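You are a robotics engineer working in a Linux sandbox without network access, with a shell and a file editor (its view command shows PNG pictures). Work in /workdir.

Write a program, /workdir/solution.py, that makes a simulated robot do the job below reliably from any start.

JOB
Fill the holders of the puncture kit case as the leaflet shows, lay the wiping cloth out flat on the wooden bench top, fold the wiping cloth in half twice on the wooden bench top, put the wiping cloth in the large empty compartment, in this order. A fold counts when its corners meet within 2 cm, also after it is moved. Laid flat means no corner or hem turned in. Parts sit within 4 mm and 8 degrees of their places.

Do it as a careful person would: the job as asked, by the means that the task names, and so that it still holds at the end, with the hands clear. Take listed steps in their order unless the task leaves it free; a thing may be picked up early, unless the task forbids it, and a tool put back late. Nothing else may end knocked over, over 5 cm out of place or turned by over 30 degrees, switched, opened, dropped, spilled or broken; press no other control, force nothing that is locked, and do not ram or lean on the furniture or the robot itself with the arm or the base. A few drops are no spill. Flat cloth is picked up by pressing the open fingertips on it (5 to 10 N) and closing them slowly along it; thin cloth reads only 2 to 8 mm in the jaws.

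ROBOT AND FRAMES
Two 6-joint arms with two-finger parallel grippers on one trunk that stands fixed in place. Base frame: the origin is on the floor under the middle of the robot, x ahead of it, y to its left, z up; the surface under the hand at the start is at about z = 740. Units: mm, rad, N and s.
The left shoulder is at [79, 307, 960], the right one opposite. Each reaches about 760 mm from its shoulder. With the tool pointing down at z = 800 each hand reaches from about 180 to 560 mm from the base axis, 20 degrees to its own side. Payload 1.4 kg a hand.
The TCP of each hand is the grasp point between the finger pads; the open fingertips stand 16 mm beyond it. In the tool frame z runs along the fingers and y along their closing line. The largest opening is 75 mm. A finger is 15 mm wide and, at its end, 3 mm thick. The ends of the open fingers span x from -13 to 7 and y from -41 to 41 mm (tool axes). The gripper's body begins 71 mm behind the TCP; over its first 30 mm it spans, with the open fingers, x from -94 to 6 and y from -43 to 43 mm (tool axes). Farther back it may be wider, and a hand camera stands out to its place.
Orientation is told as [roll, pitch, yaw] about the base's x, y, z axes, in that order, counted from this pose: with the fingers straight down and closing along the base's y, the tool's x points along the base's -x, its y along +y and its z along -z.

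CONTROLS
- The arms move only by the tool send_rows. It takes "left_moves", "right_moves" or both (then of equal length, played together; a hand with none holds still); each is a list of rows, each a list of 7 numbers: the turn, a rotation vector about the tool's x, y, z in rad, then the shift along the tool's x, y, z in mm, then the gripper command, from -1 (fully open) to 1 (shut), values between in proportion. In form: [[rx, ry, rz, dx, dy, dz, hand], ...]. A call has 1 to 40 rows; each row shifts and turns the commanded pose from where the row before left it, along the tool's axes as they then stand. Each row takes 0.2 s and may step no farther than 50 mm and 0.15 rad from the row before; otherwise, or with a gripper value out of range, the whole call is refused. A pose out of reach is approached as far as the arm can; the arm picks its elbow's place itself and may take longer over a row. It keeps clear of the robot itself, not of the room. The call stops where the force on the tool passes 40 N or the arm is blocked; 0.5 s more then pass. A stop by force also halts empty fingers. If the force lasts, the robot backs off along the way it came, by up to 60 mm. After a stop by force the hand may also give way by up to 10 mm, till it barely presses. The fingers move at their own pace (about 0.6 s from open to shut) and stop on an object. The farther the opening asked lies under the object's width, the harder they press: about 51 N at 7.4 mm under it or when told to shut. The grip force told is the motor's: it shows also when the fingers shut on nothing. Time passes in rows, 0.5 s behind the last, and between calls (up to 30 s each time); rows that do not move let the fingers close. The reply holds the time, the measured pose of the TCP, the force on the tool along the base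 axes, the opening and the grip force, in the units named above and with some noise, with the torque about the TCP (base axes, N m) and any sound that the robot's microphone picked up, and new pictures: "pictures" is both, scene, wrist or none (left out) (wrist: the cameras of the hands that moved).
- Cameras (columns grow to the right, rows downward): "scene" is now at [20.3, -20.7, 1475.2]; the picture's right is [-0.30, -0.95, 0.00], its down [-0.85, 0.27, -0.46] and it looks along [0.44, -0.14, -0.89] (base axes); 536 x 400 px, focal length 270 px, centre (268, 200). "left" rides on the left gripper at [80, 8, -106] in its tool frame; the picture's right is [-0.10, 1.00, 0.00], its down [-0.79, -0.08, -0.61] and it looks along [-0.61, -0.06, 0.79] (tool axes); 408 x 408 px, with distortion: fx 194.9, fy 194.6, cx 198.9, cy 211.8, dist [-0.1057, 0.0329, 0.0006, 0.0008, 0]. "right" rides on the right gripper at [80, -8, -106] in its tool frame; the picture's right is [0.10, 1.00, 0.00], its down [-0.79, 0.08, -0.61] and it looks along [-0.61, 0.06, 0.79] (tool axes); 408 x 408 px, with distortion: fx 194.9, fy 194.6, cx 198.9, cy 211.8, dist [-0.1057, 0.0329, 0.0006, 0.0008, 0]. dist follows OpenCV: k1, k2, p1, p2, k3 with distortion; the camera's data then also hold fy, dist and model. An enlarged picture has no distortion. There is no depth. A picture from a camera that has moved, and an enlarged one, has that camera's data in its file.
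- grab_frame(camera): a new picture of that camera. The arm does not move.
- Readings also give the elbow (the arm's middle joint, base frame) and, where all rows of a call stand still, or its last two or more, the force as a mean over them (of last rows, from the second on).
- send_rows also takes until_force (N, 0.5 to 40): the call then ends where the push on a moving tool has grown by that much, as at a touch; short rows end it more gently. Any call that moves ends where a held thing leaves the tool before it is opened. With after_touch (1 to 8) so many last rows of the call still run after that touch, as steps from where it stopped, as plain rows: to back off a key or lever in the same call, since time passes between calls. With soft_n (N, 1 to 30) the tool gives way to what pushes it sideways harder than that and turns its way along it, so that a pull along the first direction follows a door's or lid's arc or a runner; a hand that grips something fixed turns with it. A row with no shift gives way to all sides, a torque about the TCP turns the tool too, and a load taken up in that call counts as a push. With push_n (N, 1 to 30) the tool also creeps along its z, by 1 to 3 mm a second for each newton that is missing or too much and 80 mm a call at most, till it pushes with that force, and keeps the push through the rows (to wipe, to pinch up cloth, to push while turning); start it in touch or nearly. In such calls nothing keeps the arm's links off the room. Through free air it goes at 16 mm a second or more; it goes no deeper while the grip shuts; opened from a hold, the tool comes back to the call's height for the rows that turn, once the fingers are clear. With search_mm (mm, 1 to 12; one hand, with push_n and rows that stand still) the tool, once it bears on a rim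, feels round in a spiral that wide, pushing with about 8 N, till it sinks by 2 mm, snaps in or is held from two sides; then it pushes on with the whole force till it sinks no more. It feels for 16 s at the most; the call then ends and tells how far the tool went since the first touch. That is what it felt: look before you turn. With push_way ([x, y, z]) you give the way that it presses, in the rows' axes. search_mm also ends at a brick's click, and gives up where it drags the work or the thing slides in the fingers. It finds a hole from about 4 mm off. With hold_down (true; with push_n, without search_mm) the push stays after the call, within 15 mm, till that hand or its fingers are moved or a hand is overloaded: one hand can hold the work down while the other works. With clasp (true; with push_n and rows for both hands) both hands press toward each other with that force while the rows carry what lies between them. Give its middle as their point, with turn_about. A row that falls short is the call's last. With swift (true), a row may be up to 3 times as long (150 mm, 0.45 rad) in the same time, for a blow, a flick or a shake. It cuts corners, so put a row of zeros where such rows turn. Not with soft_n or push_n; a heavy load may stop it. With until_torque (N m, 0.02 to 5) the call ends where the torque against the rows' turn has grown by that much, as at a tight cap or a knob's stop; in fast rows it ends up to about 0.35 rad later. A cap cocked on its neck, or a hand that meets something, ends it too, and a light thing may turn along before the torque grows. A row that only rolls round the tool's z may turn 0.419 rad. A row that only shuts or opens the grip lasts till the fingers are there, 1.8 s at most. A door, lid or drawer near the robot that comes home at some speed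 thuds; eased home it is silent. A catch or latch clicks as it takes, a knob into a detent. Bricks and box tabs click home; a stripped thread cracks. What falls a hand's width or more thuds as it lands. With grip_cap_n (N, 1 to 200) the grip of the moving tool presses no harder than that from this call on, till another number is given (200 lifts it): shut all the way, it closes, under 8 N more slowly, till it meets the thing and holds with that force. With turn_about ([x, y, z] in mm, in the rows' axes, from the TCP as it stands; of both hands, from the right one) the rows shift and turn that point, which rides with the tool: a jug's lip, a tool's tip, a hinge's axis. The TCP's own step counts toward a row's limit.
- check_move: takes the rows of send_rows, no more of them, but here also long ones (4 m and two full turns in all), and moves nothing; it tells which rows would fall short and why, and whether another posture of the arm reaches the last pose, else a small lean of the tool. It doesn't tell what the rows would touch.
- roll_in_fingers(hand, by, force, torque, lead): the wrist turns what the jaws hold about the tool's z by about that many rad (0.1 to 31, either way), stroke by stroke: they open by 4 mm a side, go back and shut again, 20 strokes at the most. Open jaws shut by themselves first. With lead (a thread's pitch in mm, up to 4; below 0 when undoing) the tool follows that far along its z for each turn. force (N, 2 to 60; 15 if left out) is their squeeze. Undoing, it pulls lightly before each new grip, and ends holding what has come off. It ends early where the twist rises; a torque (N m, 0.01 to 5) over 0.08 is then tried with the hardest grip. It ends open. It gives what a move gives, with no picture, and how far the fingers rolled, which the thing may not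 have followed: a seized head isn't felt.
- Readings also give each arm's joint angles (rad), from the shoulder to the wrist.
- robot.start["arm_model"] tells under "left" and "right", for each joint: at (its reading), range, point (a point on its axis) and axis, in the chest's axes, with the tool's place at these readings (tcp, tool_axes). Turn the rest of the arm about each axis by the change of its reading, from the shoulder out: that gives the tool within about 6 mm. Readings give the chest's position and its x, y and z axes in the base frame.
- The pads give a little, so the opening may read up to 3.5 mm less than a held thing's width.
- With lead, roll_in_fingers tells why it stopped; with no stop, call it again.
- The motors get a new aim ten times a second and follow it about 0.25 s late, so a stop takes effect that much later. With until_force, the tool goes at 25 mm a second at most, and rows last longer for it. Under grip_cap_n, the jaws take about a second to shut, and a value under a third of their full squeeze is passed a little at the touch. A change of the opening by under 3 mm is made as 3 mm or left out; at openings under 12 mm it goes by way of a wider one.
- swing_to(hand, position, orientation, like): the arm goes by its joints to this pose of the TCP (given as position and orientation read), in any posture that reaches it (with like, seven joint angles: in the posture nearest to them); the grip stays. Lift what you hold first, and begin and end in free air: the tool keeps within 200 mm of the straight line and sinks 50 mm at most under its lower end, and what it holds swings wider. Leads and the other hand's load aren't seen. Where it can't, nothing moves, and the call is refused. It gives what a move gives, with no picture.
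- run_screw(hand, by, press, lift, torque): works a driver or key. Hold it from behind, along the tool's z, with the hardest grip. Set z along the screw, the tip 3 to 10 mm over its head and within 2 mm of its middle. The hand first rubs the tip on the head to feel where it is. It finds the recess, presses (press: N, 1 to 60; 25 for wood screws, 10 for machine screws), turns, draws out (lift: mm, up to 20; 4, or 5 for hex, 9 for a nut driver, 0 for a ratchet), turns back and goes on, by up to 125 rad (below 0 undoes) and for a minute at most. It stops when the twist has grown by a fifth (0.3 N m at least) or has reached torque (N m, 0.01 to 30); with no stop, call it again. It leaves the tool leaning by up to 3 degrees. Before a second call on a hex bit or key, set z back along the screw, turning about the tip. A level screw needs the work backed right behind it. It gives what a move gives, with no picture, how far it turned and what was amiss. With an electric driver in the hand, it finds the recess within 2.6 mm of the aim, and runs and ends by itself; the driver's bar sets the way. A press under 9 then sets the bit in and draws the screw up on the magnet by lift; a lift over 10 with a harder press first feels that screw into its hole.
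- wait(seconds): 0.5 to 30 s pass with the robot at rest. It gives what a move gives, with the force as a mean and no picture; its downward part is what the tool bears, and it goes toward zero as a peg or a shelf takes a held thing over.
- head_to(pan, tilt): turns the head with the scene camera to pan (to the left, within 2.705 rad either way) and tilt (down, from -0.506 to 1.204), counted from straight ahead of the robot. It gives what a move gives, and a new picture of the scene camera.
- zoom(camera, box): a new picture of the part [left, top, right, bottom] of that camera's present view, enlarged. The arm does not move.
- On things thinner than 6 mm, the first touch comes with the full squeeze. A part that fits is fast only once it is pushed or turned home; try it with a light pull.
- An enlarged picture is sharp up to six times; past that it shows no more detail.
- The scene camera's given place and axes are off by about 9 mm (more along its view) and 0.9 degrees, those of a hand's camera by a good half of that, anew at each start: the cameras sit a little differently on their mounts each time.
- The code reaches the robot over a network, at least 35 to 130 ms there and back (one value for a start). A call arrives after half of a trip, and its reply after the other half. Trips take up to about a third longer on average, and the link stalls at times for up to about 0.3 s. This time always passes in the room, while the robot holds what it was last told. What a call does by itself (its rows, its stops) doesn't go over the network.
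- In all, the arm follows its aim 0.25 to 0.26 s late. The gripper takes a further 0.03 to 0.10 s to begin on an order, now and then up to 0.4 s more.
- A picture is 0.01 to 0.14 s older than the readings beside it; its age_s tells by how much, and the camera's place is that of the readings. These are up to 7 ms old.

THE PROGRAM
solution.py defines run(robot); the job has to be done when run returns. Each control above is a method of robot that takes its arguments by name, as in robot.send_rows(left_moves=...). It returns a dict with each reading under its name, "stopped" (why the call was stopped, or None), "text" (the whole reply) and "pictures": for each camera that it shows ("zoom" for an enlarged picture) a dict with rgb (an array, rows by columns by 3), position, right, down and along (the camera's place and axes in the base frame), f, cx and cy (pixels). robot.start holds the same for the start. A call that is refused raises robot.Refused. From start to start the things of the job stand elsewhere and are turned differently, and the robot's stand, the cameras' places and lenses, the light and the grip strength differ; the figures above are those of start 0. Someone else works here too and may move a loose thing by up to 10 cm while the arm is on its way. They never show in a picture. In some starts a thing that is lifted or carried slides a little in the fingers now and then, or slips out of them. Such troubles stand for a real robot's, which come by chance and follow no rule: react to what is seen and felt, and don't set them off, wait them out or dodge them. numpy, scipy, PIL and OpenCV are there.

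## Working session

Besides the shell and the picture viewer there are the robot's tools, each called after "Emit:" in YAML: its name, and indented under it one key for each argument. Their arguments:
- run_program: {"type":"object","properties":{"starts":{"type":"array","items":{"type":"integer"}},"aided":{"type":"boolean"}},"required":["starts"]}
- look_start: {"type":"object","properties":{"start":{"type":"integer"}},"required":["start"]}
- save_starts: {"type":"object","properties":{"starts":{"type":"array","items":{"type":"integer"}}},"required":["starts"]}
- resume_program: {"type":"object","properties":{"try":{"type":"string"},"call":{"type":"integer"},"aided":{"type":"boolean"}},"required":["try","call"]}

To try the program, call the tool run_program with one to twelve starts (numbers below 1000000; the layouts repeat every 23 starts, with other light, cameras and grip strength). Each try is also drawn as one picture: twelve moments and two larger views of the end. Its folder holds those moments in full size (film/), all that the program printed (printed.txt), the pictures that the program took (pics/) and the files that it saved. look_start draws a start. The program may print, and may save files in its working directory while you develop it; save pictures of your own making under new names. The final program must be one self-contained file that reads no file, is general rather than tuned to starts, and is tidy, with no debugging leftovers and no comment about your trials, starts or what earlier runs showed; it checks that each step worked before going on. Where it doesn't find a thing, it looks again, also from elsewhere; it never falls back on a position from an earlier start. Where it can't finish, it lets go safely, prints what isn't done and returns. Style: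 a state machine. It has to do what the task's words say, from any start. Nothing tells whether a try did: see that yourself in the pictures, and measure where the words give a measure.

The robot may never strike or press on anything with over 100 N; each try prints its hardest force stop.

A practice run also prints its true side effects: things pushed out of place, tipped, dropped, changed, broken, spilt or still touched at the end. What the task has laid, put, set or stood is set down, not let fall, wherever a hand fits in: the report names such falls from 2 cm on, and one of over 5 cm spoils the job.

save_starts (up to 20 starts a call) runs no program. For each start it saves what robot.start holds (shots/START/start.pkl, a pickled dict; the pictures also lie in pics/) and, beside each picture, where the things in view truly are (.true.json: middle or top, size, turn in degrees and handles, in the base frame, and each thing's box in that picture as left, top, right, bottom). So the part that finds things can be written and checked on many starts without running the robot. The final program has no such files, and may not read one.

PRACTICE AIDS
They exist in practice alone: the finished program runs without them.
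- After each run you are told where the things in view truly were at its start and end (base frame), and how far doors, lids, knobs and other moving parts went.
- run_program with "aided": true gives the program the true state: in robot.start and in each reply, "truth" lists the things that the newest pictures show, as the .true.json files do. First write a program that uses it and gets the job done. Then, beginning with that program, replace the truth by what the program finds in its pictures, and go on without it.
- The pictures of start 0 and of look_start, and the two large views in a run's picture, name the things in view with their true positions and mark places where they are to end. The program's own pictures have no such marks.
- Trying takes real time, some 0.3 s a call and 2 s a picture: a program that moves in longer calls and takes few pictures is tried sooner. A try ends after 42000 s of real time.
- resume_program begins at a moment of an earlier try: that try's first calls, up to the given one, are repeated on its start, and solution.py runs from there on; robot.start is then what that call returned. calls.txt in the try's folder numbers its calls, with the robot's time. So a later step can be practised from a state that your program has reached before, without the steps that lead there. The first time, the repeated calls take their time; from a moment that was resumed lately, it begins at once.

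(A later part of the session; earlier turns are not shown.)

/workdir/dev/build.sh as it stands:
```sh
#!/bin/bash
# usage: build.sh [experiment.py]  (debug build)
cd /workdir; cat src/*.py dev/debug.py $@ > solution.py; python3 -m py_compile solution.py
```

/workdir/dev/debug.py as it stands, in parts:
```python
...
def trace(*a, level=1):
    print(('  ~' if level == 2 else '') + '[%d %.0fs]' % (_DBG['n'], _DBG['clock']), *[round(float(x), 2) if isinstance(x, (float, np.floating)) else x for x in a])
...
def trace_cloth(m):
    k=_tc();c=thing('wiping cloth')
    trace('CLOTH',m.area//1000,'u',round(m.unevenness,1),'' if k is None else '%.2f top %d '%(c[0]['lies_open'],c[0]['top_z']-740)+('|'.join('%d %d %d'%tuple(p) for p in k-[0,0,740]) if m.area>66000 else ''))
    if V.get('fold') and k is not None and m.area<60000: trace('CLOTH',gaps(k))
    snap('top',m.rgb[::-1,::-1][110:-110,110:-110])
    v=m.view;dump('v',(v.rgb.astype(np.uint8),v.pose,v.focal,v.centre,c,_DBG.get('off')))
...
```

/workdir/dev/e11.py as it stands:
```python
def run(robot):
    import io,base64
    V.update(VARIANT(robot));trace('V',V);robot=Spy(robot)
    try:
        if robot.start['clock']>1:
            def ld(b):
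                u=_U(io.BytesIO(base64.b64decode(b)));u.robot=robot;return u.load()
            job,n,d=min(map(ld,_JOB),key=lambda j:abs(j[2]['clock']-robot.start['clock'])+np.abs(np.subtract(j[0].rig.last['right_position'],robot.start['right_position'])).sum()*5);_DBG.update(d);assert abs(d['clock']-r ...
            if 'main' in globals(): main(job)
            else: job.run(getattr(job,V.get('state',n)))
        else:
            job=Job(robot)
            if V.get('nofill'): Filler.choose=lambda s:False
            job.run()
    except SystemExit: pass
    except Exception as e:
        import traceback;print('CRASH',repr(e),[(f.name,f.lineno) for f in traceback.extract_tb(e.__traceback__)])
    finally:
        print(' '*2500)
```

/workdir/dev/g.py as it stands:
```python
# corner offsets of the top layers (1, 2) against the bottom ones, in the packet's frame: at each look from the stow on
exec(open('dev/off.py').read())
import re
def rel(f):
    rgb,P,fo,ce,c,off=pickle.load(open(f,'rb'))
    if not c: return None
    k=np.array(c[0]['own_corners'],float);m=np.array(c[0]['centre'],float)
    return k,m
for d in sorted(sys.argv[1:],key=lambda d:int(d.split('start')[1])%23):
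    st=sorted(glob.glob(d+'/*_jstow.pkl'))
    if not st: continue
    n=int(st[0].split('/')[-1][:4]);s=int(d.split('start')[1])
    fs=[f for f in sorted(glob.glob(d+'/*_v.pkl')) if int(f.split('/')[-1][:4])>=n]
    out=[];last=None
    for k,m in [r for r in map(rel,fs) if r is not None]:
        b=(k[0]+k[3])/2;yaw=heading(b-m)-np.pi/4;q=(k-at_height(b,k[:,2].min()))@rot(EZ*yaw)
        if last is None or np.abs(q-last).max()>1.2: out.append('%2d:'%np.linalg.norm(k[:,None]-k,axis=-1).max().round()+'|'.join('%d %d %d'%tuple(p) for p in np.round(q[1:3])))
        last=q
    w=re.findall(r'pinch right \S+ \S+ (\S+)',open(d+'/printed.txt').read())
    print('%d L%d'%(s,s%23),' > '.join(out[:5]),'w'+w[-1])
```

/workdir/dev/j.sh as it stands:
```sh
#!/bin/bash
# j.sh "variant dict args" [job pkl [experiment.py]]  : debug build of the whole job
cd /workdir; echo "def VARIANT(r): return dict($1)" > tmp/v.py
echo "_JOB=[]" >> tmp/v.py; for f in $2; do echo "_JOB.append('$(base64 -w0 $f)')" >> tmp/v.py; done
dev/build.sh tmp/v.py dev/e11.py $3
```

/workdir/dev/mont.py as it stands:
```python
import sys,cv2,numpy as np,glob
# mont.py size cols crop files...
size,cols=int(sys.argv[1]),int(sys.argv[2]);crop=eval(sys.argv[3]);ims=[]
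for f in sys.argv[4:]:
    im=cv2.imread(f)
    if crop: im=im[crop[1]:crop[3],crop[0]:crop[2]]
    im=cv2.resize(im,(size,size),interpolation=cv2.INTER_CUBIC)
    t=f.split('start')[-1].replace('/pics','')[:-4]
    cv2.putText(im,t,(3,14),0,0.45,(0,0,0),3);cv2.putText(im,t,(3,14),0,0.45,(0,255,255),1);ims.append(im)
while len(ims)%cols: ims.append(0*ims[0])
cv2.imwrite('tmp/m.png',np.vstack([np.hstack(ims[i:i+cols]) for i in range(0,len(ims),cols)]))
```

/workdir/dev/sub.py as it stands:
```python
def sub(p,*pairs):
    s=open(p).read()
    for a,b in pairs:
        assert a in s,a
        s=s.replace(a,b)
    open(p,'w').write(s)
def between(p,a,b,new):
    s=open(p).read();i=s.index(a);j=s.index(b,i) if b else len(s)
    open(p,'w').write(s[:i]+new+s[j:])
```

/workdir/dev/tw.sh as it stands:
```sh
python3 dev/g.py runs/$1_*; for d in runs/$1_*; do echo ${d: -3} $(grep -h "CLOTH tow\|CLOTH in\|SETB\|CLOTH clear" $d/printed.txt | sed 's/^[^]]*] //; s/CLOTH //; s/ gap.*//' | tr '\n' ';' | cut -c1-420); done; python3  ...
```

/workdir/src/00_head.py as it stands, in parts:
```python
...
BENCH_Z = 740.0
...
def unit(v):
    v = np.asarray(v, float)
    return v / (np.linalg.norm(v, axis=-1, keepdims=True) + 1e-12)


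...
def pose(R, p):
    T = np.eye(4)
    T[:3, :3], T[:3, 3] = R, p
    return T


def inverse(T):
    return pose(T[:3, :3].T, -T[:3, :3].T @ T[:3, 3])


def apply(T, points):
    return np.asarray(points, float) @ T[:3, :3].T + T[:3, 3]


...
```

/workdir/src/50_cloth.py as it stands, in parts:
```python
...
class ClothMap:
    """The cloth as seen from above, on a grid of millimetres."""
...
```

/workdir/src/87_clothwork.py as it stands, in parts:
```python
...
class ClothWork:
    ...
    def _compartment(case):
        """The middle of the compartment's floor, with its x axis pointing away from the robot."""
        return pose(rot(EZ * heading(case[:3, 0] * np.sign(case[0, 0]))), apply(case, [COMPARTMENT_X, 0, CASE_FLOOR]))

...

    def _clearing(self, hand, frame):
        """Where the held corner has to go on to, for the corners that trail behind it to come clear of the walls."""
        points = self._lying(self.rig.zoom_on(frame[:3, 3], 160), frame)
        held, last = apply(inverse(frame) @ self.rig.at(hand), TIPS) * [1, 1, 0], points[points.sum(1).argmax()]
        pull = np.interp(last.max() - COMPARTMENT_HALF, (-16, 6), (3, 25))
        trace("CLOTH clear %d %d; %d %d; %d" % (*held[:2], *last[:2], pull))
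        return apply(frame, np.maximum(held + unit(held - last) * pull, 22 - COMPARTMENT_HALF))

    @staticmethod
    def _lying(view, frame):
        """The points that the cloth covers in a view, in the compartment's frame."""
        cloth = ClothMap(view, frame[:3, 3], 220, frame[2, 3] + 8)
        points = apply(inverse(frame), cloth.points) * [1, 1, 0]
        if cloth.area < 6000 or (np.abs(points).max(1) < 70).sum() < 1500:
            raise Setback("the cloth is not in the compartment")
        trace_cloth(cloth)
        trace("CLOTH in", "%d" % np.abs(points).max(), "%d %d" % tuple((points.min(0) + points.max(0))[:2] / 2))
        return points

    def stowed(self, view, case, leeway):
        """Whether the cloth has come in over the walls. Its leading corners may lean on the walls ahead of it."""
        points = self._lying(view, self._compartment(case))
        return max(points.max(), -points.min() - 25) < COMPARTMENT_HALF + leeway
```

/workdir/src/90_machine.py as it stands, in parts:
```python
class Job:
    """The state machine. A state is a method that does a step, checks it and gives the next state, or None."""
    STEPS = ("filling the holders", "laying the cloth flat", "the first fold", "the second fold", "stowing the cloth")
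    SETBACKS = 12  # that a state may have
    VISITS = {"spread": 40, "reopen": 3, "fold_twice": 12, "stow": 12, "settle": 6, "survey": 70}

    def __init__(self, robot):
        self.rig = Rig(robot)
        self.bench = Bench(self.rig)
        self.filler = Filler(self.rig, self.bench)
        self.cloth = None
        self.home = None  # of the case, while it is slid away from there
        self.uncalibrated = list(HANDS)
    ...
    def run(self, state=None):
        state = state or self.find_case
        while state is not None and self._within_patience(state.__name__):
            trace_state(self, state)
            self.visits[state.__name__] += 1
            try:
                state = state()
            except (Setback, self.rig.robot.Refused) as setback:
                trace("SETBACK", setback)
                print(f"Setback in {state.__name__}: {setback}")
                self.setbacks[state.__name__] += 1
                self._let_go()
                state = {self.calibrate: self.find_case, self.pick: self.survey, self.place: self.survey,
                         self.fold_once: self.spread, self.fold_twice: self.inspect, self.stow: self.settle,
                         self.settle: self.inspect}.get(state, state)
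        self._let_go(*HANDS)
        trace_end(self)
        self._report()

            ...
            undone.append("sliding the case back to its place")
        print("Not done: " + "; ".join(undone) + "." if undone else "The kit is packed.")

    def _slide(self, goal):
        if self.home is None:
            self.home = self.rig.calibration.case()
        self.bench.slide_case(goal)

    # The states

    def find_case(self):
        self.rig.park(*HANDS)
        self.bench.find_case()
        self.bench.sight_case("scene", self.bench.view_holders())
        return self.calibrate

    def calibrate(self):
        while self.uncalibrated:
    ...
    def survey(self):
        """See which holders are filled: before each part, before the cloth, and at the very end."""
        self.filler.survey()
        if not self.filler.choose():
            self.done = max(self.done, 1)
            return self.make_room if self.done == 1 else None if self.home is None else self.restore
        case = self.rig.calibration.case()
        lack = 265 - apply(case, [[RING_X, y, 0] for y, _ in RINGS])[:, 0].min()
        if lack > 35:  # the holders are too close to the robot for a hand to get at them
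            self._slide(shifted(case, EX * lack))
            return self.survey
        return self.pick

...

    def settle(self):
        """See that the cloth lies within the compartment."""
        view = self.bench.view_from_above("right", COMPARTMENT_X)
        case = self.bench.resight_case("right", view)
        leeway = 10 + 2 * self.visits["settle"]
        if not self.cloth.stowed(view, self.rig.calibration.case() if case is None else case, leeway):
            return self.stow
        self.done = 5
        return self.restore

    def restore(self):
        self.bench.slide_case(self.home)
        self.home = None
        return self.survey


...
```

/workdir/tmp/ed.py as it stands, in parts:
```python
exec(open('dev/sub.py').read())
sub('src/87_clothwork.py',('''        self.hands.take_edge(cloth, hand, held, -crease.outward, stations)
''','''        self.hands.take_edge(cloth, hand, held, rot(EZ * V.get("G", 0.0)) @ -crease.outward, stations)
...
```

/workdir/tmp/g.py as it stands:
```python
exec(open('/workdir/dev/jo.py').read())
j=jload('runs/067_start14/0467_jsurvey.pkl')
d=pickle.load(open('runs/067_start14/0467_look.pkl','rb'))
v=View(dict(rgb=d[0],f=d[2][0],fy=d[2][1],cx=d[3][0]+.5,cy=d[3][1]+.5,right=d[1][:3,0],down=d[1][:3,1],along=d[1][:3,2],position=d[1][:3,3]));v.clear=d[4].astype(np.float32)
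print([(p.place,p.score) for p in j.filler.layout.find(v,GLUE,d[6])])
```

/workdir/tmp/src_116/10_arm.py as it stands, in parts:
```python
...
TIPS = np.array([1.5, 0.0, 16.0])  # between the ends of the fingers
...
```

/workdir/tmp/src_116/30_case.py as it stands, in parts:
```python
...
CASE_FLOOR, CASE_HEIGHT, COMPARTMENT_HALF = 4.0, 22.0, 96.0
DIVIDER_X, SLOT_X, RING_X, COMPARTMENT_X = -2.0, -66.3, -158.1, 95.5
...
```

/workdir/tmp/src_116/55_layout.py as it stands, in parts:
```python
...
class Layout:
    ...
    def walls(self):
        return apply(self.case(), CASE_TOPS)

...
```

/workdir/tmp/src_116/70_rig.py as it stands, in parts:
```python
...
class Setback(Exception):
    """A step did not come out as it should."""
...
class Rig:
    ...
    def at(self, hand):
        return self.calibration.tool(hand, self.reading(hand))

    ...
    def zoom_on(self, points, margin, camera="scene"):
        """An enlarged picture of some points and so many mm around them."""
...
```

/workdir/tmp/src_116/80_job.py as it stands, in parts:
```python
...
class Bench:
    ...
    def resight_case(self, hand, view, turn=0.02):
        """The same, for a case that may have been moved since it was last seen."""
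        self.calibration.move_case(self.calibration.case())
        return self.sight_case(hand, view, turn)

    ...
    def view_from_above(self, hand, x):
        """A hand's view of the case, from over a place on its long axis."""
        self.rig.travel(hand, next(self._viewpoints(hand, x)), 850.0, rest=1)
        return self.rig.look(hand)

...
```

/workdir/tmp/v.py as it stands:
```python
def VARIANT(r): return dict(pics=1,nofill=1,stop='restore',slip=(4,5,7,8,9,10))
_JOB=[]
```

Emit:
run_program:
  starts: [151,154,155,158,160,164,165]
  aided: true

```text
start 151: the program ran to its end; ended at 297 s after 224 calls; force stops 0; side effects: none; picture: runs/126_start151/film.png
truly, at the start (base frame, mm): puncture kit case middle [459.0, -105.0, 751.0], turned -79.0 degrees; tyre lever middle [478.0, 270.0, 755.0], turned 139.0 degrees; tyre lever middle [447.0, 151.0, 755.0], turned -80.0 degrees; gas cartridge middle [439.0, 194.0, 760.0], turned -80.0 degrees; gas cartridge middle [454.0, 105.0, 760.0], turned -80.0 degrees; patch tin middle [352.0, 98.0, 760.0], turned -52.0 degrees; spoke key middle [321.0, 170.0, 757.0], turned -160.0 degrees; glue bottle middle [317.0, 236.0, 775.0], turned -124.0 degrees; wiping cloth middle [710.0, 244.0, 755.0], its own corners [[736.0, 271.0, 747.0], [775.0, 217.0, 741.0], [625.0, 151.0, 741.0], [617.0, 343.0, 741.0]], 32% lying open; wooden bench top top [640.0, -250.0, 740.0], turned -90.0 degrees; large empty compartment top [553.0, -87.0, 744.0], turned -79.0 degrees; puncture parts board middle [384.0, 162.0, 746.0], turned -80.0 degrees
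truly, at the end (base frame, mm): puncture kit case middle [408.0, -532.0, 751.0], turned -78.0 degrees; tyre lever middle [478.0, 270.0, 755.0], turned 139.0 degrees; tyre lever middle [447.0, 151.0, 755.0], turned -80.0 degrees; gas cartridge middle [439.0, 194.0, 760.0], turned -80.0 degrees; gas cartridge middle [454.0, 105.0, 760.0], turned -80.0 degrees; patch tin middle [352.0, 98.0, 760.0], turned -52.0 degrees; spoke key middle [321.0, 170.0, 757.0], turned -160.0 degrees; glue bottle middle [317.0, 236.0, 775.0], turned -124.0 degrees; wiping cloth middle [504.0, -514.0, 748.0], its own corners [[547.0, -433.0, 747.0], [548.0, -435.0, 753.0], [551.0, -434.0, 755.0], [547.0, -436.0, 745.0]], 26% lying open; wooden bench top top [640.0, -250.0, 740.0], turned -90.0 degrees; large empty compartment top [502.0, -513.0, 744.0], turned -78.0 degrees; puncture parts board middle [384.0, 162.0, 746.0], turned -80.0 degrees

start 154: the program ran to its end; ended at 294 s after 223 calls; force stops 0; side effects: none; picture: runs/126_start154/film.png
truly, at the start (base frame, mm): puncture kit case middle [447.0, -62.0, 751.0], turned -83.0 degrees; tyre lever middle [403.0, 330.0, 751.0], turned -84.0 degrees; tyre lever middle [404.0, 203.0, 755.0], turned -87.0 degrees; gas cartridge middle [363.0, 248.0, 760.0], turned -102.0 degrees; gas cartridge middle [406.0, 156.0, 760.0], turned -87.0 degrees; patch tin middle [306.0, 145.0, 760.0], turned -5.0 degrees; spoke key middle [273.0, 228.0, 757.0], turned -87.0 degrees; glue bottle middle [270.0, 287.0, 775.0], turned -87.0 degrees; wiping cloth middle [612.0, 313.0, 753.0], its own corners [[631.0, 343.0, 743.0], [674.0, 288.0, 741.0], [513.0, 229.0, 741.0], [529.0, 422.0, 741.0]], 34% lying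 open; wooden bench top top [590.0, -200.0, 740.0], turned -90.0 degrees; large empty compartment top [542.0, -51.0, 744.0], turned -83.0 degrees; puncture parts board middle [343.0, 222.0, 746.0], turned -87.0 degrees
truly, at the end (base frame, mm): puncture kit case middle [392.0, -446.0, 751.0], turned -83.0 degrees; tyre lever middle [403.0, 330.0, 751.0], turned -84.0 degrees; tyre lever middle [404.0, 203.0, 755.0], turned -87.0 degrees; gas cartridge middle [363.0, 248.0, 760.0], turned -102.0 degrees; gas cartridge middle [406.0, 156.0, 760.0], turned -87.0 degrees; patch tin middle [306.0, 146.0, 760.0], turned -5.0 degrees; spoke key middle [273.0, 228.0, 757.0], turned -87.0 degrees; glue bottle middle [270.0, 287.0, 775.0], turned -87.0 degrees; wiping cloth middle [470.0, -440.0, 748.0], its own corners [[511.0, -356.0, 747.0], [516.0, -361.0, 753.0], [518.0, -366.0, 753.0], [512.0, -360.0, 745.0]], 26% lying open; wooden bench top top [590.0, -200.0, 740.0], turned -90.0 degrees; large empty compartment top [487.0, -434.0, 744.0], turned -83.0 degrees; puncture parts board middle [343.0, 222.0, 746.0], turned -87.0 degrees

start 155: the program ran to its end; ended at 292 s after 224 calls; force stops 0; side effects: none; picture: runs/126_start155/film.png
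truly, at the start (base frame, mm): puncture kit case middle [409.0, -114.0, 751.0], turned -92.0 degrees; tyre lever middle [371.0, 211.0, 755.0], turned -60.0 degrees; tyre lever middle [351.0, 94.0, 755.0], turned -91.0 degrees; gas cartridge middle [352.0, 138.0, 760.0], turned -91.0 degrees; gas cartridge middle [350.0, 48.0, 760.0], turned -91.0 degrees; patch tin middle [220.0, 57.0, 760.0], turned -91.0 degrees; spoke key middle [221.0, 127.0, 757.0], turned -91.0 degrees; glue bottle middle [232.0, 195.0, 775.0], turned 37.0 degrees; wiping cloth middle [613.0, 208.0, 762.0], its own corners [[634.0, 223.0, 741.0], [677.0, 130.0, 741.0], [525.0, 161.0, 745.0], [582.0, 321.0, 742.0]], 27% lying open; wooden bench top top [540.0, -300.0, 740.0], turned -90.0 degrees; large empty compartment top [505.0, -118.0, 744.0], turned -92.0 degrees; puncture parts board middle [291.0, 117.0, 746.0], turned -91.0 degrees
truly, at the end (base frame, mm): puncture kit case middle [391.0, -531.0, 751.0], turned -92.0 degrees; tyre lever middle [371.0, 211.0, 755.0], turned -60.0 degrees; tyre lever middle [351.0, 94.0, 755.0], turned -91.0 degrees; gas cartridge middle [352.0, 138.0, 760.0], turned -91.0 degrees; gas cartridge middle [350.0, 48.0, 760.0], turned -91.0 degrees; patch tin middle [220.0, 57.0, 760.0], turned -91.0 degrees; spoke key middle [221.0, 127.0, 757.0], turned -91.0 degrees; glue bottle middle [232.0, 195.0, 775.0], turned 37.0 degrees; wiping cloth middle [487.0, -526.0, 748.0], its own corners [[546.0, -455.0, 748.0], [548.0, -457.0, 749.0], [552.0, -461.0, 752.0], [546.0, -456.0, 745.0]], 26% lying open; wooden bench top top [540.0, -300.0, 740.0], turned -90.0 degrees; large empty compartment top [487.0, -535.0, 744.0], turned -92.0 degrees; puncture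 parts board middle [291.0, 117.0, 746.0], turned -91.0 degrees

start 158: the program ran to its end; ended at 1236 s after 851 calls; force stops 1, the hardest at 86 N; side effects: none; picture: runs/126_start158/film.png
truly, at the start (base frame, mm): puncture kit case middle [338.0, -192.0, 751.0], turned -77.0 degrees; tyre lever middle [321.0, 177.0, 754.0], turned 158.0 degrees; tyre lever middle [251.0, 43.0, 755.0], turned -3.0 degrees; gas cartridge middle [320.0, 98.0, 760.0], turned -88.0 degrees; gas cartridge middle [358.0, 24.0, 760.0], turned 68.0 degrees; patch tin middle [193.0, 10.0, 760.0], turned -88.0 degrees; spoke key middle [245.0, 138.0, 757.0], turned -81.0 degrees; glue bottle middle [196.0, 158.0, 775.0], turned 34.0 degrees; wiping cloth middle [505.0, 158.0, 756.0], its own corners [[556.0, 178.0, 741.0], [587.0, 119.0, 741.0], [395.0, 121.0, 742.0], [466.0, 283.0, 741.0]], 30% lying open; wooden bench top top [540.0, -350.0, 740.0], turned -90.0 degrees; large empty compartment top [431.0, -170.0, 744.0], turned -77.0 degrees; puncture parts board middle [260.0, 74.0, 746.0], turned -88.0 degrees
truly, at the end (base frame, mm): puncture kit case middle [395.0, -604.0, 751.0], turned -77.0 degrees; tyre lever middle [321.0, 177.0, 754.0], turned 158.0 degrees; tyre lever middle [251.0, 43.0, 755.0], turned -3.0 degrees; gas cartridge middle [320.0, 98.0, 760.0], turned -88.0 degrees; gas cartridge middle [358.0, 24.0, 760.0], turned 68.0 degrees; patch tin middle [193.0, 10.0, 760.0], turned -88.0 degrees; spoke key middle [245.0, 138.0, 757.0], turned -81.0 degrees; glue bottle middle [196.0, 158.0, 775.0], turned 34.0 degrees; wiping cloth middle [361.0, -171.0, 743.0], its own corners [[196.0, -74.0, 741.0], [303.0, -274.0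, 745.0], [522.0, -264.0, 741.0], [436.0, -69.0, 741.0]], 91% lying open; wooden bench top top [540.0, -350.0, 740.0], turned -90.0 degrees; large empty compartment top [488.0, -582.0, 744.0], turned -77.0 degrees

start 160: the program ran to its end; ended at 282 s after 207 calls; force stops 0; side effects: none; picture: runs/126_start160/film.png
truly, at the start (base frame, mm): puncture kit case middle [432.0, 53.0, 751.0], turned -95.0 degrees; tyre lever middle [376.0, 385.0, 755.0], turned -91.0 degrees; tyre lever middle [374.0, 295.0, 755.0], turned -91.0 degrees; gas cartridge middle [375.0, 338.0, 760.0], turned -91.0 degrees; gas cartridge middle [373.0, 248.0, 760.0], turned -91.0 degrees; patch tin middle [268.0, 251.0, 760.0], turned -46.0 degrees; spoke key middle [236.0, 325.0, 757.0], turned -61.0 degrees; glue bottle middle [286.0, 395.0, 775.0], turned -111.0 degrees; wiping cloth middle [595.0, 408.0, 756.0], its own corners [[633.0, 449.0, 741.0], [672.0, 394.0, 741.0], [527.0, 317.0, 741.0], [534.0, 515.0, 741.0]], 30% lying open; wooden bench top top [590.0, -100.0, 740.0], turned -90.0 degrees; large empty compartment top [528.0, 44.0, 744.0], turned -95.0 degrees; puncture parts board middle [314.0, 318.0, 746.0], turned -91.0 degrees
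truly, at the end (base frame, mm): puncture kit case middle [398.0, -387.0, 751.0], turned -95.0 degrees; tyre lever middle [376.0, 385.0, 755.0], turned -91.0 degrees; tyre lever middle [374.0, 295.0, 755.0], turned -91.0 degrees; gas cartridge middle [375.0, 338.0, 760.0], turned -91.0 degrees; gas cartridge middle [373.0, 248.0, 760.0], turned -91.0 degrees; patch tin middle [268.0, 251.0, 760.0], turned -46.0 degrees; spoke key middle [236.0, 325.0, 757.0], turned -61.0 degrees; glue bottle middle [286.0, 395.0, 775.0], turned -111.0 degrees; wiping cloth middle [501.0, -407.0, 748.0], its own corners [[568.0, -344.0, 747.0], [568.0, -344.0, 753.0], [571.0, -345.0, 755.0], [567.0, -347.0, 745.0]], 27% lying open; wooden bench top top [590.0, -100.0, 740.0], turned -90.0 degrees; large empty compartment top [493.0, -396.0, 744.0], turned -95.0 degrees; puncture parts board middle [314.0, 318.0, 746.0], turned -91.0 degrees

start 164: the program ran to its end; ended at 279 s after 209 calls; force stops 0; side effects: none; picture: runs/126_start164/film.png
truly, at the start (base frame, mm): puncture kit case middle [405.0, 43.0, 751.0], turned -99.0 degrees; tyre lever middle [410.0, 389.0, 755.0], turned -95.0 degrees; tyre lever middle [403.0, 299.0, 755.0], turned -95.0 degrees; gas cartridge middle [254.0, 332.0, 760.0], turned -10.0 degrees; gas cartridge middle [399.0, 253.0, 760.0], turned -95.0 degrees; patch tin middle [306.0, 260.0, 760.0], turned -108.0 degrees; spoke key middle [314.0, 348.0, 757.0], turned -84.0 degrees; glue bottle middle [325.0, 407.0, 775.0], turned 8.0 degrees; wiping cloth middle [566.0, 362.0, 757.0], its own corners [[594.0, 386.0, 741.0], [639.0, 339.0, 741.0], [472.0, 297.0, 741.0], [508.0, 484.0, 741.0]], 31% lying open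; wooden bench top top [590.0, -100.0, 740.0], turned -90.0 degrees; large empty compartment top [500.0, 28.0, 744.0], turned -99.0 degrees; puncture parts board middle [345.0, 326.0, 746.0], turned -95.0 degrees
truly, at the end (base frame, mm): puncture kit case middle [399.0, -398.0, 751.0], turned -99.0 degrees; tyre lever middle [410.0, 389.0, 755.0], turned -95.0 degrees; tyre lever middle [403.0, 299.0, 755.0], turned -95.0 degrees; gas cartridge middle [254.0, 332.0, 760.0], turned -10.0 degrees; gas cartridge middle [399.0, 253.0, 760.0], turned -95.0 degrees; patch tin middle [306.0, 260.0, 760.0], turned -108.0 degrees; spoke key middle [314.0, 348.0, 757.0], turned -84.0 degrees; glue bottle middle [325.0, 407.0, 775.0], turned 8.0 degrees; wiping cloth middle [484.0, -404.0, 748.0], its own corners [[537.0, -329.0, 747.0], [539.0, -331.0, 748.0], [541.0, -334.0, 750.0], [538.0, -330.0, 745.0]], 26% lying open; wooden bench top top [590.0, -100.0, 740.0], turned -90.0 degrees; large empty compartment top [494.0, -412.0, 744.0], turned -99.0 degrees; puncture parts board middle [345.0, 326.0, 746.0], turned -95.0 degrees

start 165: the program ran to its end; ended at 327 s after 255 calls; force stops 0; side effects: none; picture: runs/126_start165/film.png
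truly, at the start (base frame, mm): puncture kit case middle [402.0, 99.0, 751.0], turned -89.0 degrees; tyre lever middle [377.0, 389.0, 755.0], turned -91.0 degrees; tyre lever middle [375.0, 299.0, 755.0], turned -91.0 degrees; gas cartridge middle [295.0, 396.0, 760.0], turned 173.0 degrees; gas cartridge middle [374.0, 252.0, 760.0], turned -91.0 degrees; patch tin middle [244.0, 263.0, 760.0], turned -91.0 degrees; spoke key middle [245.0, 333.0, 757.0], turned -91.0 degrees; glue bottle middle [247.0, 392.0, 775.0], turned -91.0 degrees; wiping cloth middle [573.0, 433.0, 753.0], its own corners [[617.0, 457.0, 744.0], [635.0, 392.0, 741.0], [452.0, 383.0, 741.0], [500.0, 545.0, 722.0]], 32% lying open; wooden bench top top [590.0, -100.0, 740.0], turned -90.0 degrees; large empty compartment top [498.0, 101.0, 744.0], turned -89.0 degrees; puncture parts board middle [315.0, 322.0, 746.0], turned -91.0 degrees
truly, at the end (base frame, mm): puncture kit case middle [398.0, -380.0, 751.0], turned -88.0 degrees; tyre lever middle [377.0, 389.0, 755.0], turned -91.0 degrees; tyre lever middle [375.0, 299.0, 755.0], turned -91.0 degrees; gas cartridge middle [295.0, 396.0, 760.0], turned 173.0 degrees; gas cartridge middle [374.0, 252.0, 760.0], turned -91.0 degrees; patch tin middle [244.0, 263.0, 760.0], turned -91.0 degrees; spoke key middle [245.0, 333.0, 757.0], turned -91.0 degrees; wiping cloth middle [564.0, -179.0, 744.0], its own corners [[542.0, -91.0, 743.0], [546.0, -89.0, 750.0], [551.0, -89.0, 749.0], [543.0, -93.0, 741.0]], 27% lying open; wooden bench top top [590.0, -100.0, 740.0], turned -90.0 degrees; large empty compartment top [494.0, -378.0, 744.0], turned -88.0 degrees; puncture parts board middle [315.0, 322.0, 746.0], turned -91.0 degrees
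```

```bash
cd /workdir && sed -i 's/cut -c1-200/cut -c1-420/' dev/tw.sh; bash dev/tw.sh 126; python3 dev/mont.py 220 7 None $(for d in runs/126_*; do ls $d/*_tow.jpg | head -1; done) $(for d in runs/126_*; do ls $d/*_tow.jpg | tail -1; done)
```

```text
164 L3  9:4 2 3|8 0 5 >  9:5 2 3|6 -2 5 >  7:1 0 5|3 -3 6 >  7:1 -2 3|3 -5 5 w2.6
165 L4 12:5 0 7|9 -3 8 > 12:4 -1 9|7 -6 8 w4.6
151 L13 14:4 1 7|9 3 9 > 11:4 2 4|7 2 5 > 11:1 -1 8|4 0 10 w4.2
154 L16 15:10 -2 6|12 0 8 > 14:10 -2 6|10 -2 7 > 13:3 -4 9|4 -9 8 w4.8
155 L17 13:6 -1 3|12 -1 5 > 11:6 0 3|10 1 4 > 10:2 -2 4|5 -6 6 w4.5
158 L20  9:0 2 3|6 2 5 >  7:0 3 3|4 2 5 > 190:-138 -124 4|-111 -135 26 > 190:-139 -124 4|-112 -136 26 > 168:-131 -62 15|-106 -100 22 w1.9
160 L22 14:2 3 7|6 4 10 > 10:2 4 4|5 4 6 > 11:1 2 8|3 1 10 w4.8
151 tow 9 tip 14 31 50 turn 20 top 39;SETBACK test slip;in 156 48 83;in 80 2 0;clear -45 -50; 67 66; 3;tow 13 tip -45 -51 10 turn 10 top 30;in 77 0 0;
154 tow 8 tip 29 59 49 turn 16 top 33;SETBACK test slip;in 188 59 111;in 94 -8 18;clear -46 -54; 35 93; 16;tow 13 tip -54 -66 9 turn 2 top 27;in 95 -17 -3;
155 tow 9 tip 8 30 47 turn 5 top 32;SETBACK test slip;in 150 54 81;in 88 0 15;clear -46 -52; 66 78; 3;tow 13 tip -48 -53 11 turn 0 top 29;in 82 -3 9;
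158 tow 7 tip 48 85 46 turn 21 top 59;SETBACK test slip;SETBACK the cloth is not in the compartment;
160 tow 9 tip 8 30 43 turn 10 top 32;SETBACK test slip;in 151 47 82;in 85 8 -6;clear -45 -53; 77 56; 3;tow 13 tip -46 -55 10 turn 0 top 27;in 75 1 -8;
164 tow 8 tip 31 61 51 turn 34 top 33;SETBACK test slip;in 191 48 109;in 97 -1 23;clear -43 -53; 48 93; 16;tow 13 tip -50 -67 9 turn 14 top 22;in 95 -12 5;
165 tow 5 tip 71 134 37 turn 52 top 15;SETBACK test slip;SETBACK the cloth is not in the compartment;SETBACK the case's wall leaves no room to take the cloth's corner;SETBACK the cloth is not in the compartment;SETBACK the case's wall leaves no room to take the cloth's corner;SETBACK the cloth is not in the compartment;SETBACK the case's wall leaves no room to take the cloth's corner;SETBACK the cloth is not in the compa
```

View /workdir/tmp/m.png

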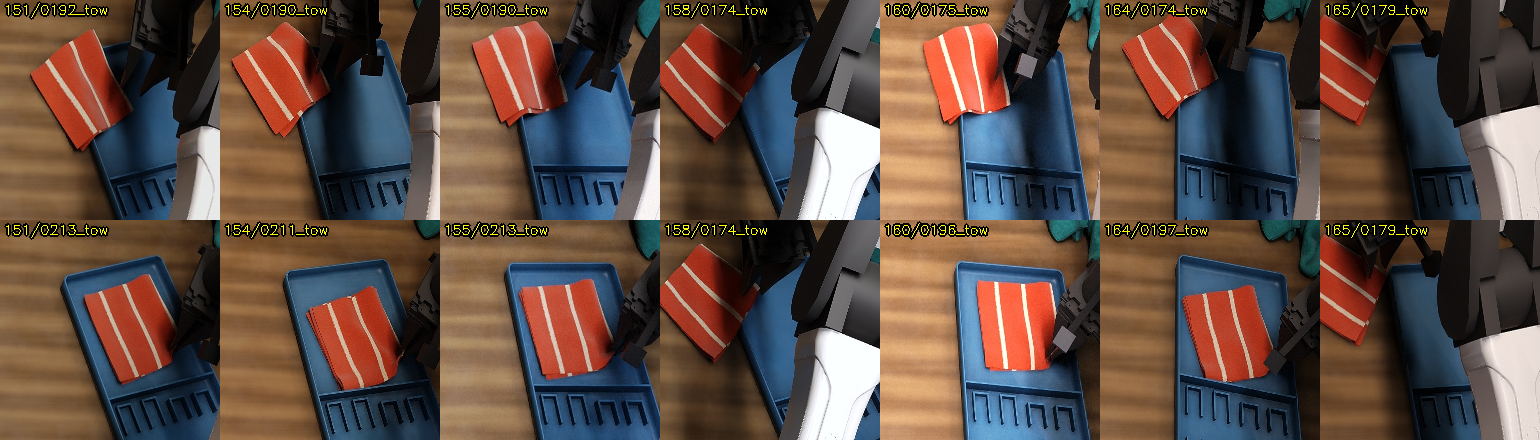

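```bash
cd /workdir && python3 - <<'E'
exec(open('dev/sub.py').read())
between('src/87_clothwork.py','    def _clearing(',None,'''    def _clearing(self, hand, frame):
        """Where the held corner has to go on to, for the corners that trail behind it to come clear of the walls."""
        points = self._lying(self.rig.zoom_on(frame[:3, 3], 160), frame)
        if points is None:
            raise Setback("the cloth has not come into the compartment")
        held, last = apply(inverse(frame) @ self.rig.at(hand), TIPS) * [1, 1, 0], points[points.sum(1).argmax()]
        pull = np.interp(last.max() - COMPARTMENT_HALF, (-14, 8), (3, 25))
        trace("CLOTH clear %d %d; %d %d; %d" % (*held[:2], *last[:2], pull))
        return apply(frame, np.maximum(held + unit(held - last) * pull, 22 - COMPARTMENT_HALF))

    @staticmethod
    def _lying(view, frame):
        """The points that the cloth covers in a view, in the compartment's frame; None if it does not reach in."""
        cloth = ClothMap(view, frame[:3, 3], 220, frame[2, 3] + 8)
        points = apply(inverse(frame), cloth.points) * [1, 1, 0]
        trace_lying(cloth, points)
        return points if (np.abs(points).max(1) < 70).sum() > 1500 else None

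    def overhang(self, view, case):
        """How far the cloth still trails over the walls, or None if it is not in the compartment at all.

        Its leading corners may lean on the walls ahead of it.
        """
        points = self._lying(view, self._compartment(case))
        return None if points is None else max(points.max(), -points.min() - 25) - COMPARTMENT_HALF
''')
between('src/90_machine.py','    def settle(self)','    def restore','''    def check_stow(self):
        """See that the cloth lies within the compartment."""
        view = self.bench.view_from_above("right", COMPARTMENT_X)
        case = self.bench.resight_case("right", view)
        overhang = self.cloth.overhang(view, self.rig.calibration.case() if case is None else case)
        if overhang is None:
            return self.free_cloth
        if overhang > 10 + 2 * self.visits["check_stow"]:
            return self.stow
        self.done = 5
        return self.restore

    def free_cloth(self):
        """The cloth was lost on its way, maybe on the case's wall: slide the case from under it."""
        self._slide_aside(470)
        return self.inspect

''')
sub('src/90_machine.py',('"settle": 6','"check_stow": 8'),
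('''self.stow: self.settle,
                         self.settle: self.inspect}''','''self.stow: self.check_stow,
                         self.free_cloth: self.inspect}'''),
('''        case = self.rig.calibration.case()
        self._slide(pose(case[:3, :3], [400, self.cloth.y - 380 - 150 * abs(case[1, 0]), BENCH_Z]))
''','''        self._slide_aside(380)
'''),
('''    # The states
''','''    def _slide_aside(self, room):
        case = self.rig.calibration.case()
        self._slide(pose(case[:3, :3], [400, self.cloth.y - room - 150 * abs(case[1, 0]), BENCH_Z]))

    # The states
'''))
E
cat >> dev/debug.py <<'E'
def trace_lying(cloth,points):
    if cloth.area>3000: trace_cloth(cloth);trace("CLOTH in", "%d" % np.abs(points).max(), "%d %d" % tuple((points.min(0) + points.max(0))[:2] / 2))
E
grep -B9 -A2 "NOTE.*limit" runs/126_start158/printed.txt | cut -c1-170; python3 dev/k.py runs/126_start158 | tail -n +4 | cut -c1-1500
```

```text
  ~[185 247s] lag right [-0.23  0.35 -0.23  2.35  2.43  3.85] [-7.2  2.4  0.1] [] None
  ~[186 248s] lag right [-0.    0.12 -0.22  0.91  0.31  0.86] [1.1 0.4 0.5] [] None
[187 248s] shift_in [-2.42 -2.36  0.38 -0.7 ] 1.32
  ~[188 249s] lag right [  0.16  -0.01  -0.1   -2.31   0.88 -10.33] [ 4.9 -1.   7.2] [] None
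  ~[189 249s] lag right [ 0.38 -0.24 -0.1  -1.5   0.63 -9.68] [ 5.  -0.9  9.9] [] None
  ~[189 249s] ease [ -0.59  -1.   -11.75] 1.18
  ~[190 250s] lag right [ -0.11  -0.4    0.19  -1.69  -0.22 -10.65] [-2.8  3.2 10.4] [] None
  ~[191 252s] lag right [  0.99  -1.     0.27  -7.07  -3.74 -31.08] [-1.6  2.9 17.2] [] None
[192 252s] stroke right 6 6
[193 254s] NOTE send_rows stopped in row 8 (right hand): the force on the tool passed its limit at 86 N (the readings are from after the stop); the commanded pose is now 
  ~[193 254s] lag right [   7.27   -9.49   -0.87 -179.25 -270.86  -21.08] [-3.1  0.8  3.7] [] stopped in row 8 (right hand): the force on the tool passed its limit at 86 
  ~[195 256s] lag right [-0.67  1.33  0.04  7.67  4.13  7.15] [-0.6  0.  -1. ] [] None
  @156 stow gap 8 -2 1 2|-1 1 4|5 1 6|-1 -3 1 w3.2 tow 7 tip 48 85 46 turn 21 top 59 gap 7 -2 0 2|-2 1 4|2 2 6|1 -3 1 174 !test slip 176 !the cloth is not in the compartment [180 21k] gap 7 -1 0 2|-2 1 4|2 2 6|1 -3 1 sides 128 147 146 163 
  @180 reopen Sr6/6 Sr6/6 [215 19k] w3.2 [234 27k] Sr6/6 [248 27k] L [267 28k] Sr6/6 [281 28k] L w3.8 [301 29k] Sr6/6 [315 28k] w4.1 [334 29k] Sr6/6 [369 27k] Sr6/6 [384 32k] w3.4 [403 27k] [422 31k] Sr6/6 [436 34k] L L [456 30k] Sr6/6 [470 36k] L [501 30k] Sr6/6 [515 30k] L w4.9 [544 24k] Sr6/6 [558 27k] L L w3.8 [589 24k] Sr6/6 [603 24k] L w4.1 [622 28k] w3.7 [641 30k] Sr6/6 [655 34k] L w3.0 [674 43k] Sb2/2 [695 44k] Sb2/2 [717 45k] L [746 57k] Sb2/2 [768 60k] Sb2/2 [791 61k u6.2] Sr2/2 [809 63k u4.8] Sr6/6 [823 69k u4.6] Sr2/2 [837 69k u4.8] Sr2/2 CRASH IndexError('tuple index out of range') [('run', 3042), ('run', 2771), ('trace_end', 2986), ('trace_cloth', 2932), ('unevenness', 1039), ('__get__', 1025), ('sides', 1028), ('__get__', 1025), ('outline', 972)]
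```

```bash
cd /workdir && grep -n -A16 "def ease" src/70_rig.py; python3 - <<'E'
import glob,re,numpy as np
z=[]
for d in glob.glob('runs/12[03456]_*')+glob.glob('runs/112_*'):
    on=False
    for l in open(d+'/printed.txt'):
        if 'STATE spread' in l: on=True
        m=re.search(r'\[(\d+) \d+s\] ease \[(.*)\]',l)
        if m and on: z.append((float(m[2].split()[2]),d[5:],m[1]))
z.sort();print(len(z),z[:10]);print(np.percentile([a[0] for a in z],[1,5,50,95,99]))
E
```

```text
168:    def ease(self, hand, target, tolerance, step=50.0):
169-        """Work the soft arm onto a nearby pose, correcting its aim by the readings.
170-
171-        It sinks by a step at most at a time, and only while it is about over the pose.
172-        """
173-        for _ in range(16):
174-            over = self.above(hand, target, max(self.at(hand)[2, 3] - target[2, 3], 0))
175-            goal = self.calibration.reading_for(hand, shifted(target, EX * (over - target)[0, 3]))
176-            now = self.reading(hand)
177-            turn, way = step_between(now, goal)[:3], goal[:3, 3] - now[:3, 3]
178-            aside = np.linalg.norm(np.r_[way[:2], turn * [25, 25, 50]])
179-            trace("ease", way, aside, level=2)
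180-            if aside < tolerance and abs(way[2]) < 0.8 + tolerance:
181-                return
182-            way[2] = max(way[2], -step * min(tolerance / aside, 1) ** 2)
183-            count = int(np.linalg.norm(np.r_[way / 10, turn / 0.1])) + 1
184-            aim = shifted(stepped(self.aim[hand], np.r_[turn, 0, 0, 0]), way)
1462 [(-11.75, '126_start158', '189'), (-8.82, '124_start153', '281'), (-8.76, '124_start153', '349'), (-8.58, '124_start153', '318'), (-8.22, '124_start153', '361'), (-8.16, '125_start153', '111'), (-8.1, '125_start156', '117'), (-8.08, '123_start170', '116'), (-8.07, '112_start140', '106'), (-8.03, '125_start152', '127')]
[-7.6378 -6.1695 -0.31    2.949   4.7817]
```

```bash
cd /workdir && python3 - <<'E'
import glob,re,numpy as np
z=[]
for d in glob.glob('runs/12[03456]_*')+glob.glob('runs/112_*'):
    L=open(d+'/printed.txt').read().split('\n')
    for a,l in zip(L,L[1:]):
        if re.search(r'\] stroke (left|right)',l):
            m=re.search(r'\[(\d+) \d+s\] lag \w+ \[(.*?)\]',a)
            if m: z.append((float(m[2].split()[5]),d[5:],m[1]))
z.sort();print(len(z),z[:6]);print(np.percentile([a[0] for a in z],[1,5,50,95,99]))
E
grep -n -A10 "^def pressing" src/*.py; dev/j.sh "pics=1,nofill=1,stop='restore',slip=(5,6,7)"
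```

```text
244 [(-31.08, '126_start158', '191'), (-17.27, '126_start160', '64'), (-16.62, '124_start152', '67'), (-16.22, '123_start172', '78'), (-16.2, '124_start172', '78'), (-16.01, '125_start152', '64')]
[-16.448  -15.285  -11.475   -5.903   -4.5958]
src/10_arm.py:100:def pressing(hand, T, force, aside=0.0):
src/10_arm.py-101-    """The pose to aim at so that the soft arm, held up at T, presses down with that force, and aside with another."""
src/10_arm.py-102-    q = joints(hand, T)
src/10_arm.py-103-    frames = link_frames(hand, q)
src/10_arm.py-104-    torques = [f[:3, :3] @ axis @ np.cross(apply(T, TIPS) - f[:3, 3], aside - EZ * force)
src/10_arm.py-105-               for f, axis in zip(frames, JOINT_AXES)]
src/10_arm.py-106-    return link_frames(hand, q + torques / JOINT_STIFFNESS)[-1] @ inverse(frames[-1]) @ T
src/10_arm.py-107-
src/10_arm.py-108-
src/10_arm.py-109-def bearing(hand, point):
src/10_arm.py-110-    return heading(np.asarray(point)[:2] - ARM_BASE[hand][:2])
```

Emit:
run_program:
  starts: [158,165,166,171]
  aided: true

```text
start 158: the program ran to its end; ended at 286 s after 213 calls; force stops 0; side effects: none; picture: runs/127_start158/film.png
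truly, at the start (base frame, mm): puncture kit case middle [338.0, -192.0, 751.0], turned -77.0 degrees; tyre lever middle [321.0, 177.0, 754.0], turned 158.0 degrees; tyre lever middle [251.0, 43.0, 755.0], turned -3.0 degrees; gas cartridge middle [320.0, 98.0, 760.0], turned -88.0 degrees; gas cartridge middle [358.0, 24.0, 760.0], turned 68.0 degrees; patch tin middle [193.0, 10.0, 760.0], turned -88.0 degrees; spoke key middle [245.0, 138.0, 757.0], turned -81.0 degrees; glue bottle middle [196.0, 158.0, 775.0], turned 34.0 degrees; wiping cloth middle [505.0, 158.0, 756.0], its own corners [[556.0, 178.0, 741.0], [587.0, 119.0, 741.0], [395.0, 121.0, 742.0], [466.0, 283.0, 741.0]], 30% lying open; wooden bench top top [540.0, -350.0, 740.0], turned -90.0 degrees; large empty compartment top [431.0, -170.0, 744.0], turned -77.0 degrees; puncture parts board middle [260.0, 74.0, 746.0], turned -88.0 degrees
truly, at the end (base frame, mm): puncture kit case middle [399.0, -698.0, 751.0], turned -75.0 degrees; tyre lever middle [321.0, 177.0, 754.0], turned 158.0 degrees; tyre lever middle [251.0, 43.0, 755.0], turned -3.0 degrees; gas cartridge middle [320.0, 98.0, 760.0], turned -88.0 degrees; gas cartridge middle [358.0, 24.0, 760.0], turned 68.0 degrees; patch tin middle [193.0, 10.0, 760.0], turned -88.0 degrees; spoke key middle [245.0, 138.0, 757.0], turned -81.0 degrees; glue bottle middle [196.0, 158.0, 775.0], turned 34.0 degrees; wiping cloth middle [497.0, -676.0, 748.0], its own corners [[535.0, -592.0, 746.0], [535.0, -592.0, 750.0], [538.0, -592.0, 751.0], [537.0, -595.0, 745.0]], 26% lying open; wooden bench top top [540.0, -350.0, 740.0], turned -90.0 degrees; large empty compartment top [492.0, -673.0, 744.0], turned -75.0 degrees; teal club shirt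 middle [648.0, -852.0, 775.0], its own corners (two of the hem, then the upper outer ends) [[708.0, -827.0, 741.0], [658.0, -874.0, 741.0], [543.0, -841.0, 741.0], [624.0, -812.0, 741.0]], the middle of its top edge [633.0, -830.0, 817.0], 17% lying open; torch middle [389.0, 644.0, 970.0], turned 1.0 degrees

start 165: the program ran to its end; ended at 301 s after 220 calls; force stops 0; side effects: none; picture: runs/127_start165/film.png
truly, at the start (base frame, mm): puncture kit case middle [402.0, 99.0, 751.0], turned -89.0 degrees; tyre lever middle [377.0, 389.0, 755.0], turned -91.0 degrees; tyre lever middle [375.0, 299.0, 755.0], turned -91.0 degrees; gas cartridge middle [295.0, 396.0, 760.0], turned 173.0 degrees; gas cartridge middle [374.0, 252.0, 760.0], turned -91.0 degrees; patch tin middle [244.0, 263.0, 760.0], turned -91.0 degrees; spoke key middle [245.0, 333.0, 757.0], turned -91.0 degrees; glue bottle middle [247.0, 392.0, 775.0], turned -91.0 degrees; wiping cloth middle [573.0, 433.0, 753.0], its own corners [[617.0, 457.0, 744.0], [635.0, 392.0, 741.0], [452.0, 383.0, 741.0], [500.0, 545.0, 722.0]], 32% lying open; wooden bench top top [590.0, -100.0, 740.0], turned -90.0 degrees; large empty compartment top [498.0, 101.0, 744.0], turned -89.0 degrees; puncture parts board middle [315.0, 322.0, 746.0], turned -91.0 degrees
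truly, at the end (base frame, mm): puncture kit case middle [399.0, -469.0, 751.0], turned -89.0 degrees; tyre lever middle [377.0, 389.0, 755.0], turned -91.0 degrees; tyre lever middle [375.0, 299.0, 755.0], turned -91.0 degrees; gas cartridge middle [295.0, 396.0, 760.0], turned 173.0 degrees; gas cartridge middle [374.0, 252.0, 760.0], turned -91.0 degrees; patch tin middle [244.0, 263.0, 760.0], turned -91.0 degrees; spoke key middle [245.0, 333.0, 757.0], turned -91.0 degrees; glue bottle middle [247.0, 392.0, 775.0], turned -91.0 degrees; wiping cloth middle [508.0, -475.0, 748.0], its own corners [[573.0, -410.0, 747.0], [574.0, -412.0, 755.0], [575.0, -416.0, 754.0], [573.0, -412.0, 745.0]], 26% lying open; wooden bench top top [590.0, -100.0, 740.0], turned -90.0 degrees; large empty compartment top [495.0, -467.0, 744.0], turned -89.0 degrees; teal club shirt middle [699.0, -602.0, 775.0], its own corners (two of the hem, then the upper outer ends) [[758.0, -577.0, 741.0], [708.0, -624.0, 741.0], [593.0, -591.0, 741.0], [674.0, -562.0, 741.0]], the middle of its top edge [683.0, -580.0, 817.0], 17% lying open; puncture parts board middle [315.0, 322.0, 746.0], turned -91.0 degrees

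start 166: the program ran to its end; ended at 309 s after 234 calls; force stops 0; side effects: none; picture: runs/127_start166/film.png
truly, at the start (base frame, mm): puncture kit case middle [438.0, -147.0, 751.0], turned -87.0 degrees; tyre lever middle [327.0, 201.0, 755.0], turned -78.0 degrees; tyre lever middle [369.0, 103.0, 755.0], turned -94.0 degrees; gas cartridge middle [371.0, 147.0, 760.0], turned -94.0 degrees; gas cartridge middle [366.0, 57.0, 760.0], turned -94.0 degrees; patch tin middle [254.0, 51.0, 760.0], turned -81.0 degrees; spoke key middle [264.0, 117.0, 757.0], turned 52.0 degrees; glue bottle middle [227.0, 219.0, 775.0], turned 13.0 degrees; wiping cloth middle [609.0, 244.0, 756.0], its own corners [[634.0, 284.0, 741.0], [673.0, 223.0, 741.0], [537.0, 170.0, 741.0], [514.0, 338.0, 734.0]], 28% lying open; wooden bench top top [590.0, -300.0, 740.0], turned -90.0 degrees; large empty compartment top [533.0, -142.0, 744.0], turned -87.0 degrees; puncture parts board middle [310.0, 129.0, 746.0], turned -94.0 degrees
truly, at the end (base frame, mm): puncture kit case middle [399.0, -632.0, 751.0], turned -87.0 degrees; tyre lever middle [327.0, 201.0, 755.0], turned -78.0 degrees; tyre lever middle [369.0, 103.0, 755.0], turned -94.0 degrees; gas cartridge middle [371.0, 147.0, 760.0], turned -94.0 degrees; gas cartridge middle [366.0, 57.0, 760.0], turned -94.0 degrees; patch tin middle [254.0, 51.0, 760.0], turned -81.0 degrees; spoke key middle [264.0, 117.0, 757.0], turned 52.0 degrees; glue bottle middle [227.0, 219.0, 775.0], turned 13.0 degrees; wiping cloth middle [500.0, -628.0, 748.0], its own corners [[562.0, -560.0, 747.0], [563.0, -562.0, 755.0], [565.0, -564.0, 756.0], [562.0, -562.0, 745.0]], 25% lying open; wooden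 bench top top [590.0, -300.0, 740.0], turned -90.0 degrees; large empty compartment top [495.0, -627.0, 744.0], turned -87.0 degrees; teal club shirt middle [698.0, -802.0, 775.0], its own corners (two of the hem, then the upper outer ends) [[758.0, -777.0, 741.0], [708.0, -824.0, 741.0], [593.0, -791.0, 741.0], [674.0, -762.0, 741.0]], the middle of its top edge [683.0, -780.0, 817.0], 17% lying open; puncture parts board middle [310.0, 129.0, 746.0], turned -94.0 degrees

start 171: the program ran to its end; ended at 283 s after 215 calls; force stops 0; side effects: none; picture: runs/127_start171/film.png
truly, at the start (base frame, mm): puncture kit case middle [348.0, -202.0, 751.0], turned 79.0 degrees; tyre lever middle [309.0, 177.0, 754.0], turned -63.0 degrees; tyre lever middle [321.0, 52.0, 755.0], turned -96.0 degrees; gas cartridge middle [326.0, 95.0, 760.0], turned -96.0 degrees; gas cartridge middle [316.0, 6.0, 760.0], turned -96.0 degrees; patch tin middle [188.0, 27.0, 760.0], turned -96.0 degrees; spoke key middle [212.0, 110.0, 757.0], turned 169.0 degrees; glue bottle middle [182.0, 177.0, 775.0], turned 125.0 degrees; wiping cloth middle [583.0, 184.0, 760.0], its own corners [[623.0, 199.0, 741.0], [648.0, 104.0, 741.0], [474.0, 149.0, 743.0], [558.0, 297.0, 716.0]], 27% lying open; wooden bench top top [540.0, -350.0, 740.0], turned -90.0 degrees; large empty compartment top [254.0, -184.0, 744.0], turned 79.0 degrees; puncture parts board middle [264.0, 80.0, 746.0], turned -96.0 degrees
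truly, at the end (base frame, mm): puncture kit case middle [381.0, -695.0, 751.0], turned 71.0 degrees; tyre lever middle [309.0, 177.0, 754.0], turned -63.0 degrees; tyre lever middle [321.0, 52.0, 755.0], turned -96.0 degrees; gas cartridge middle [326.0, 95.0, 760.0], turned -96.0 degrees; gas cartridge middle [316.0, 6.0, 760.0], turned -96.0 degrees; patch tin middle [188.0, 27.0, 760.0], turned -96.0 degrees; spoke key middle [212.0, 110.0, 757.0], turned 169.0 degrees; glue bottle middle [182.0, 177.0, 775.0], turned 125.0 degrees; wiping cloth middle [283.0, -640.0, 748.0], its own corners [[345.0, -581.0, 765.0], [345.0, -582.0, 766.0], [350.0, -586.0, 767.0], [347.0, -582.0, 762.0]], 25% lying open; wooden bench top top [540.0, -350.0, 740.0], turned -90.0 degrees; large empty compartment top [290.0, -664.0, 744.0], turned 71.0 degrees; torch middle [389.0, 644.0, 970.0], turned 1.0 degrees
```

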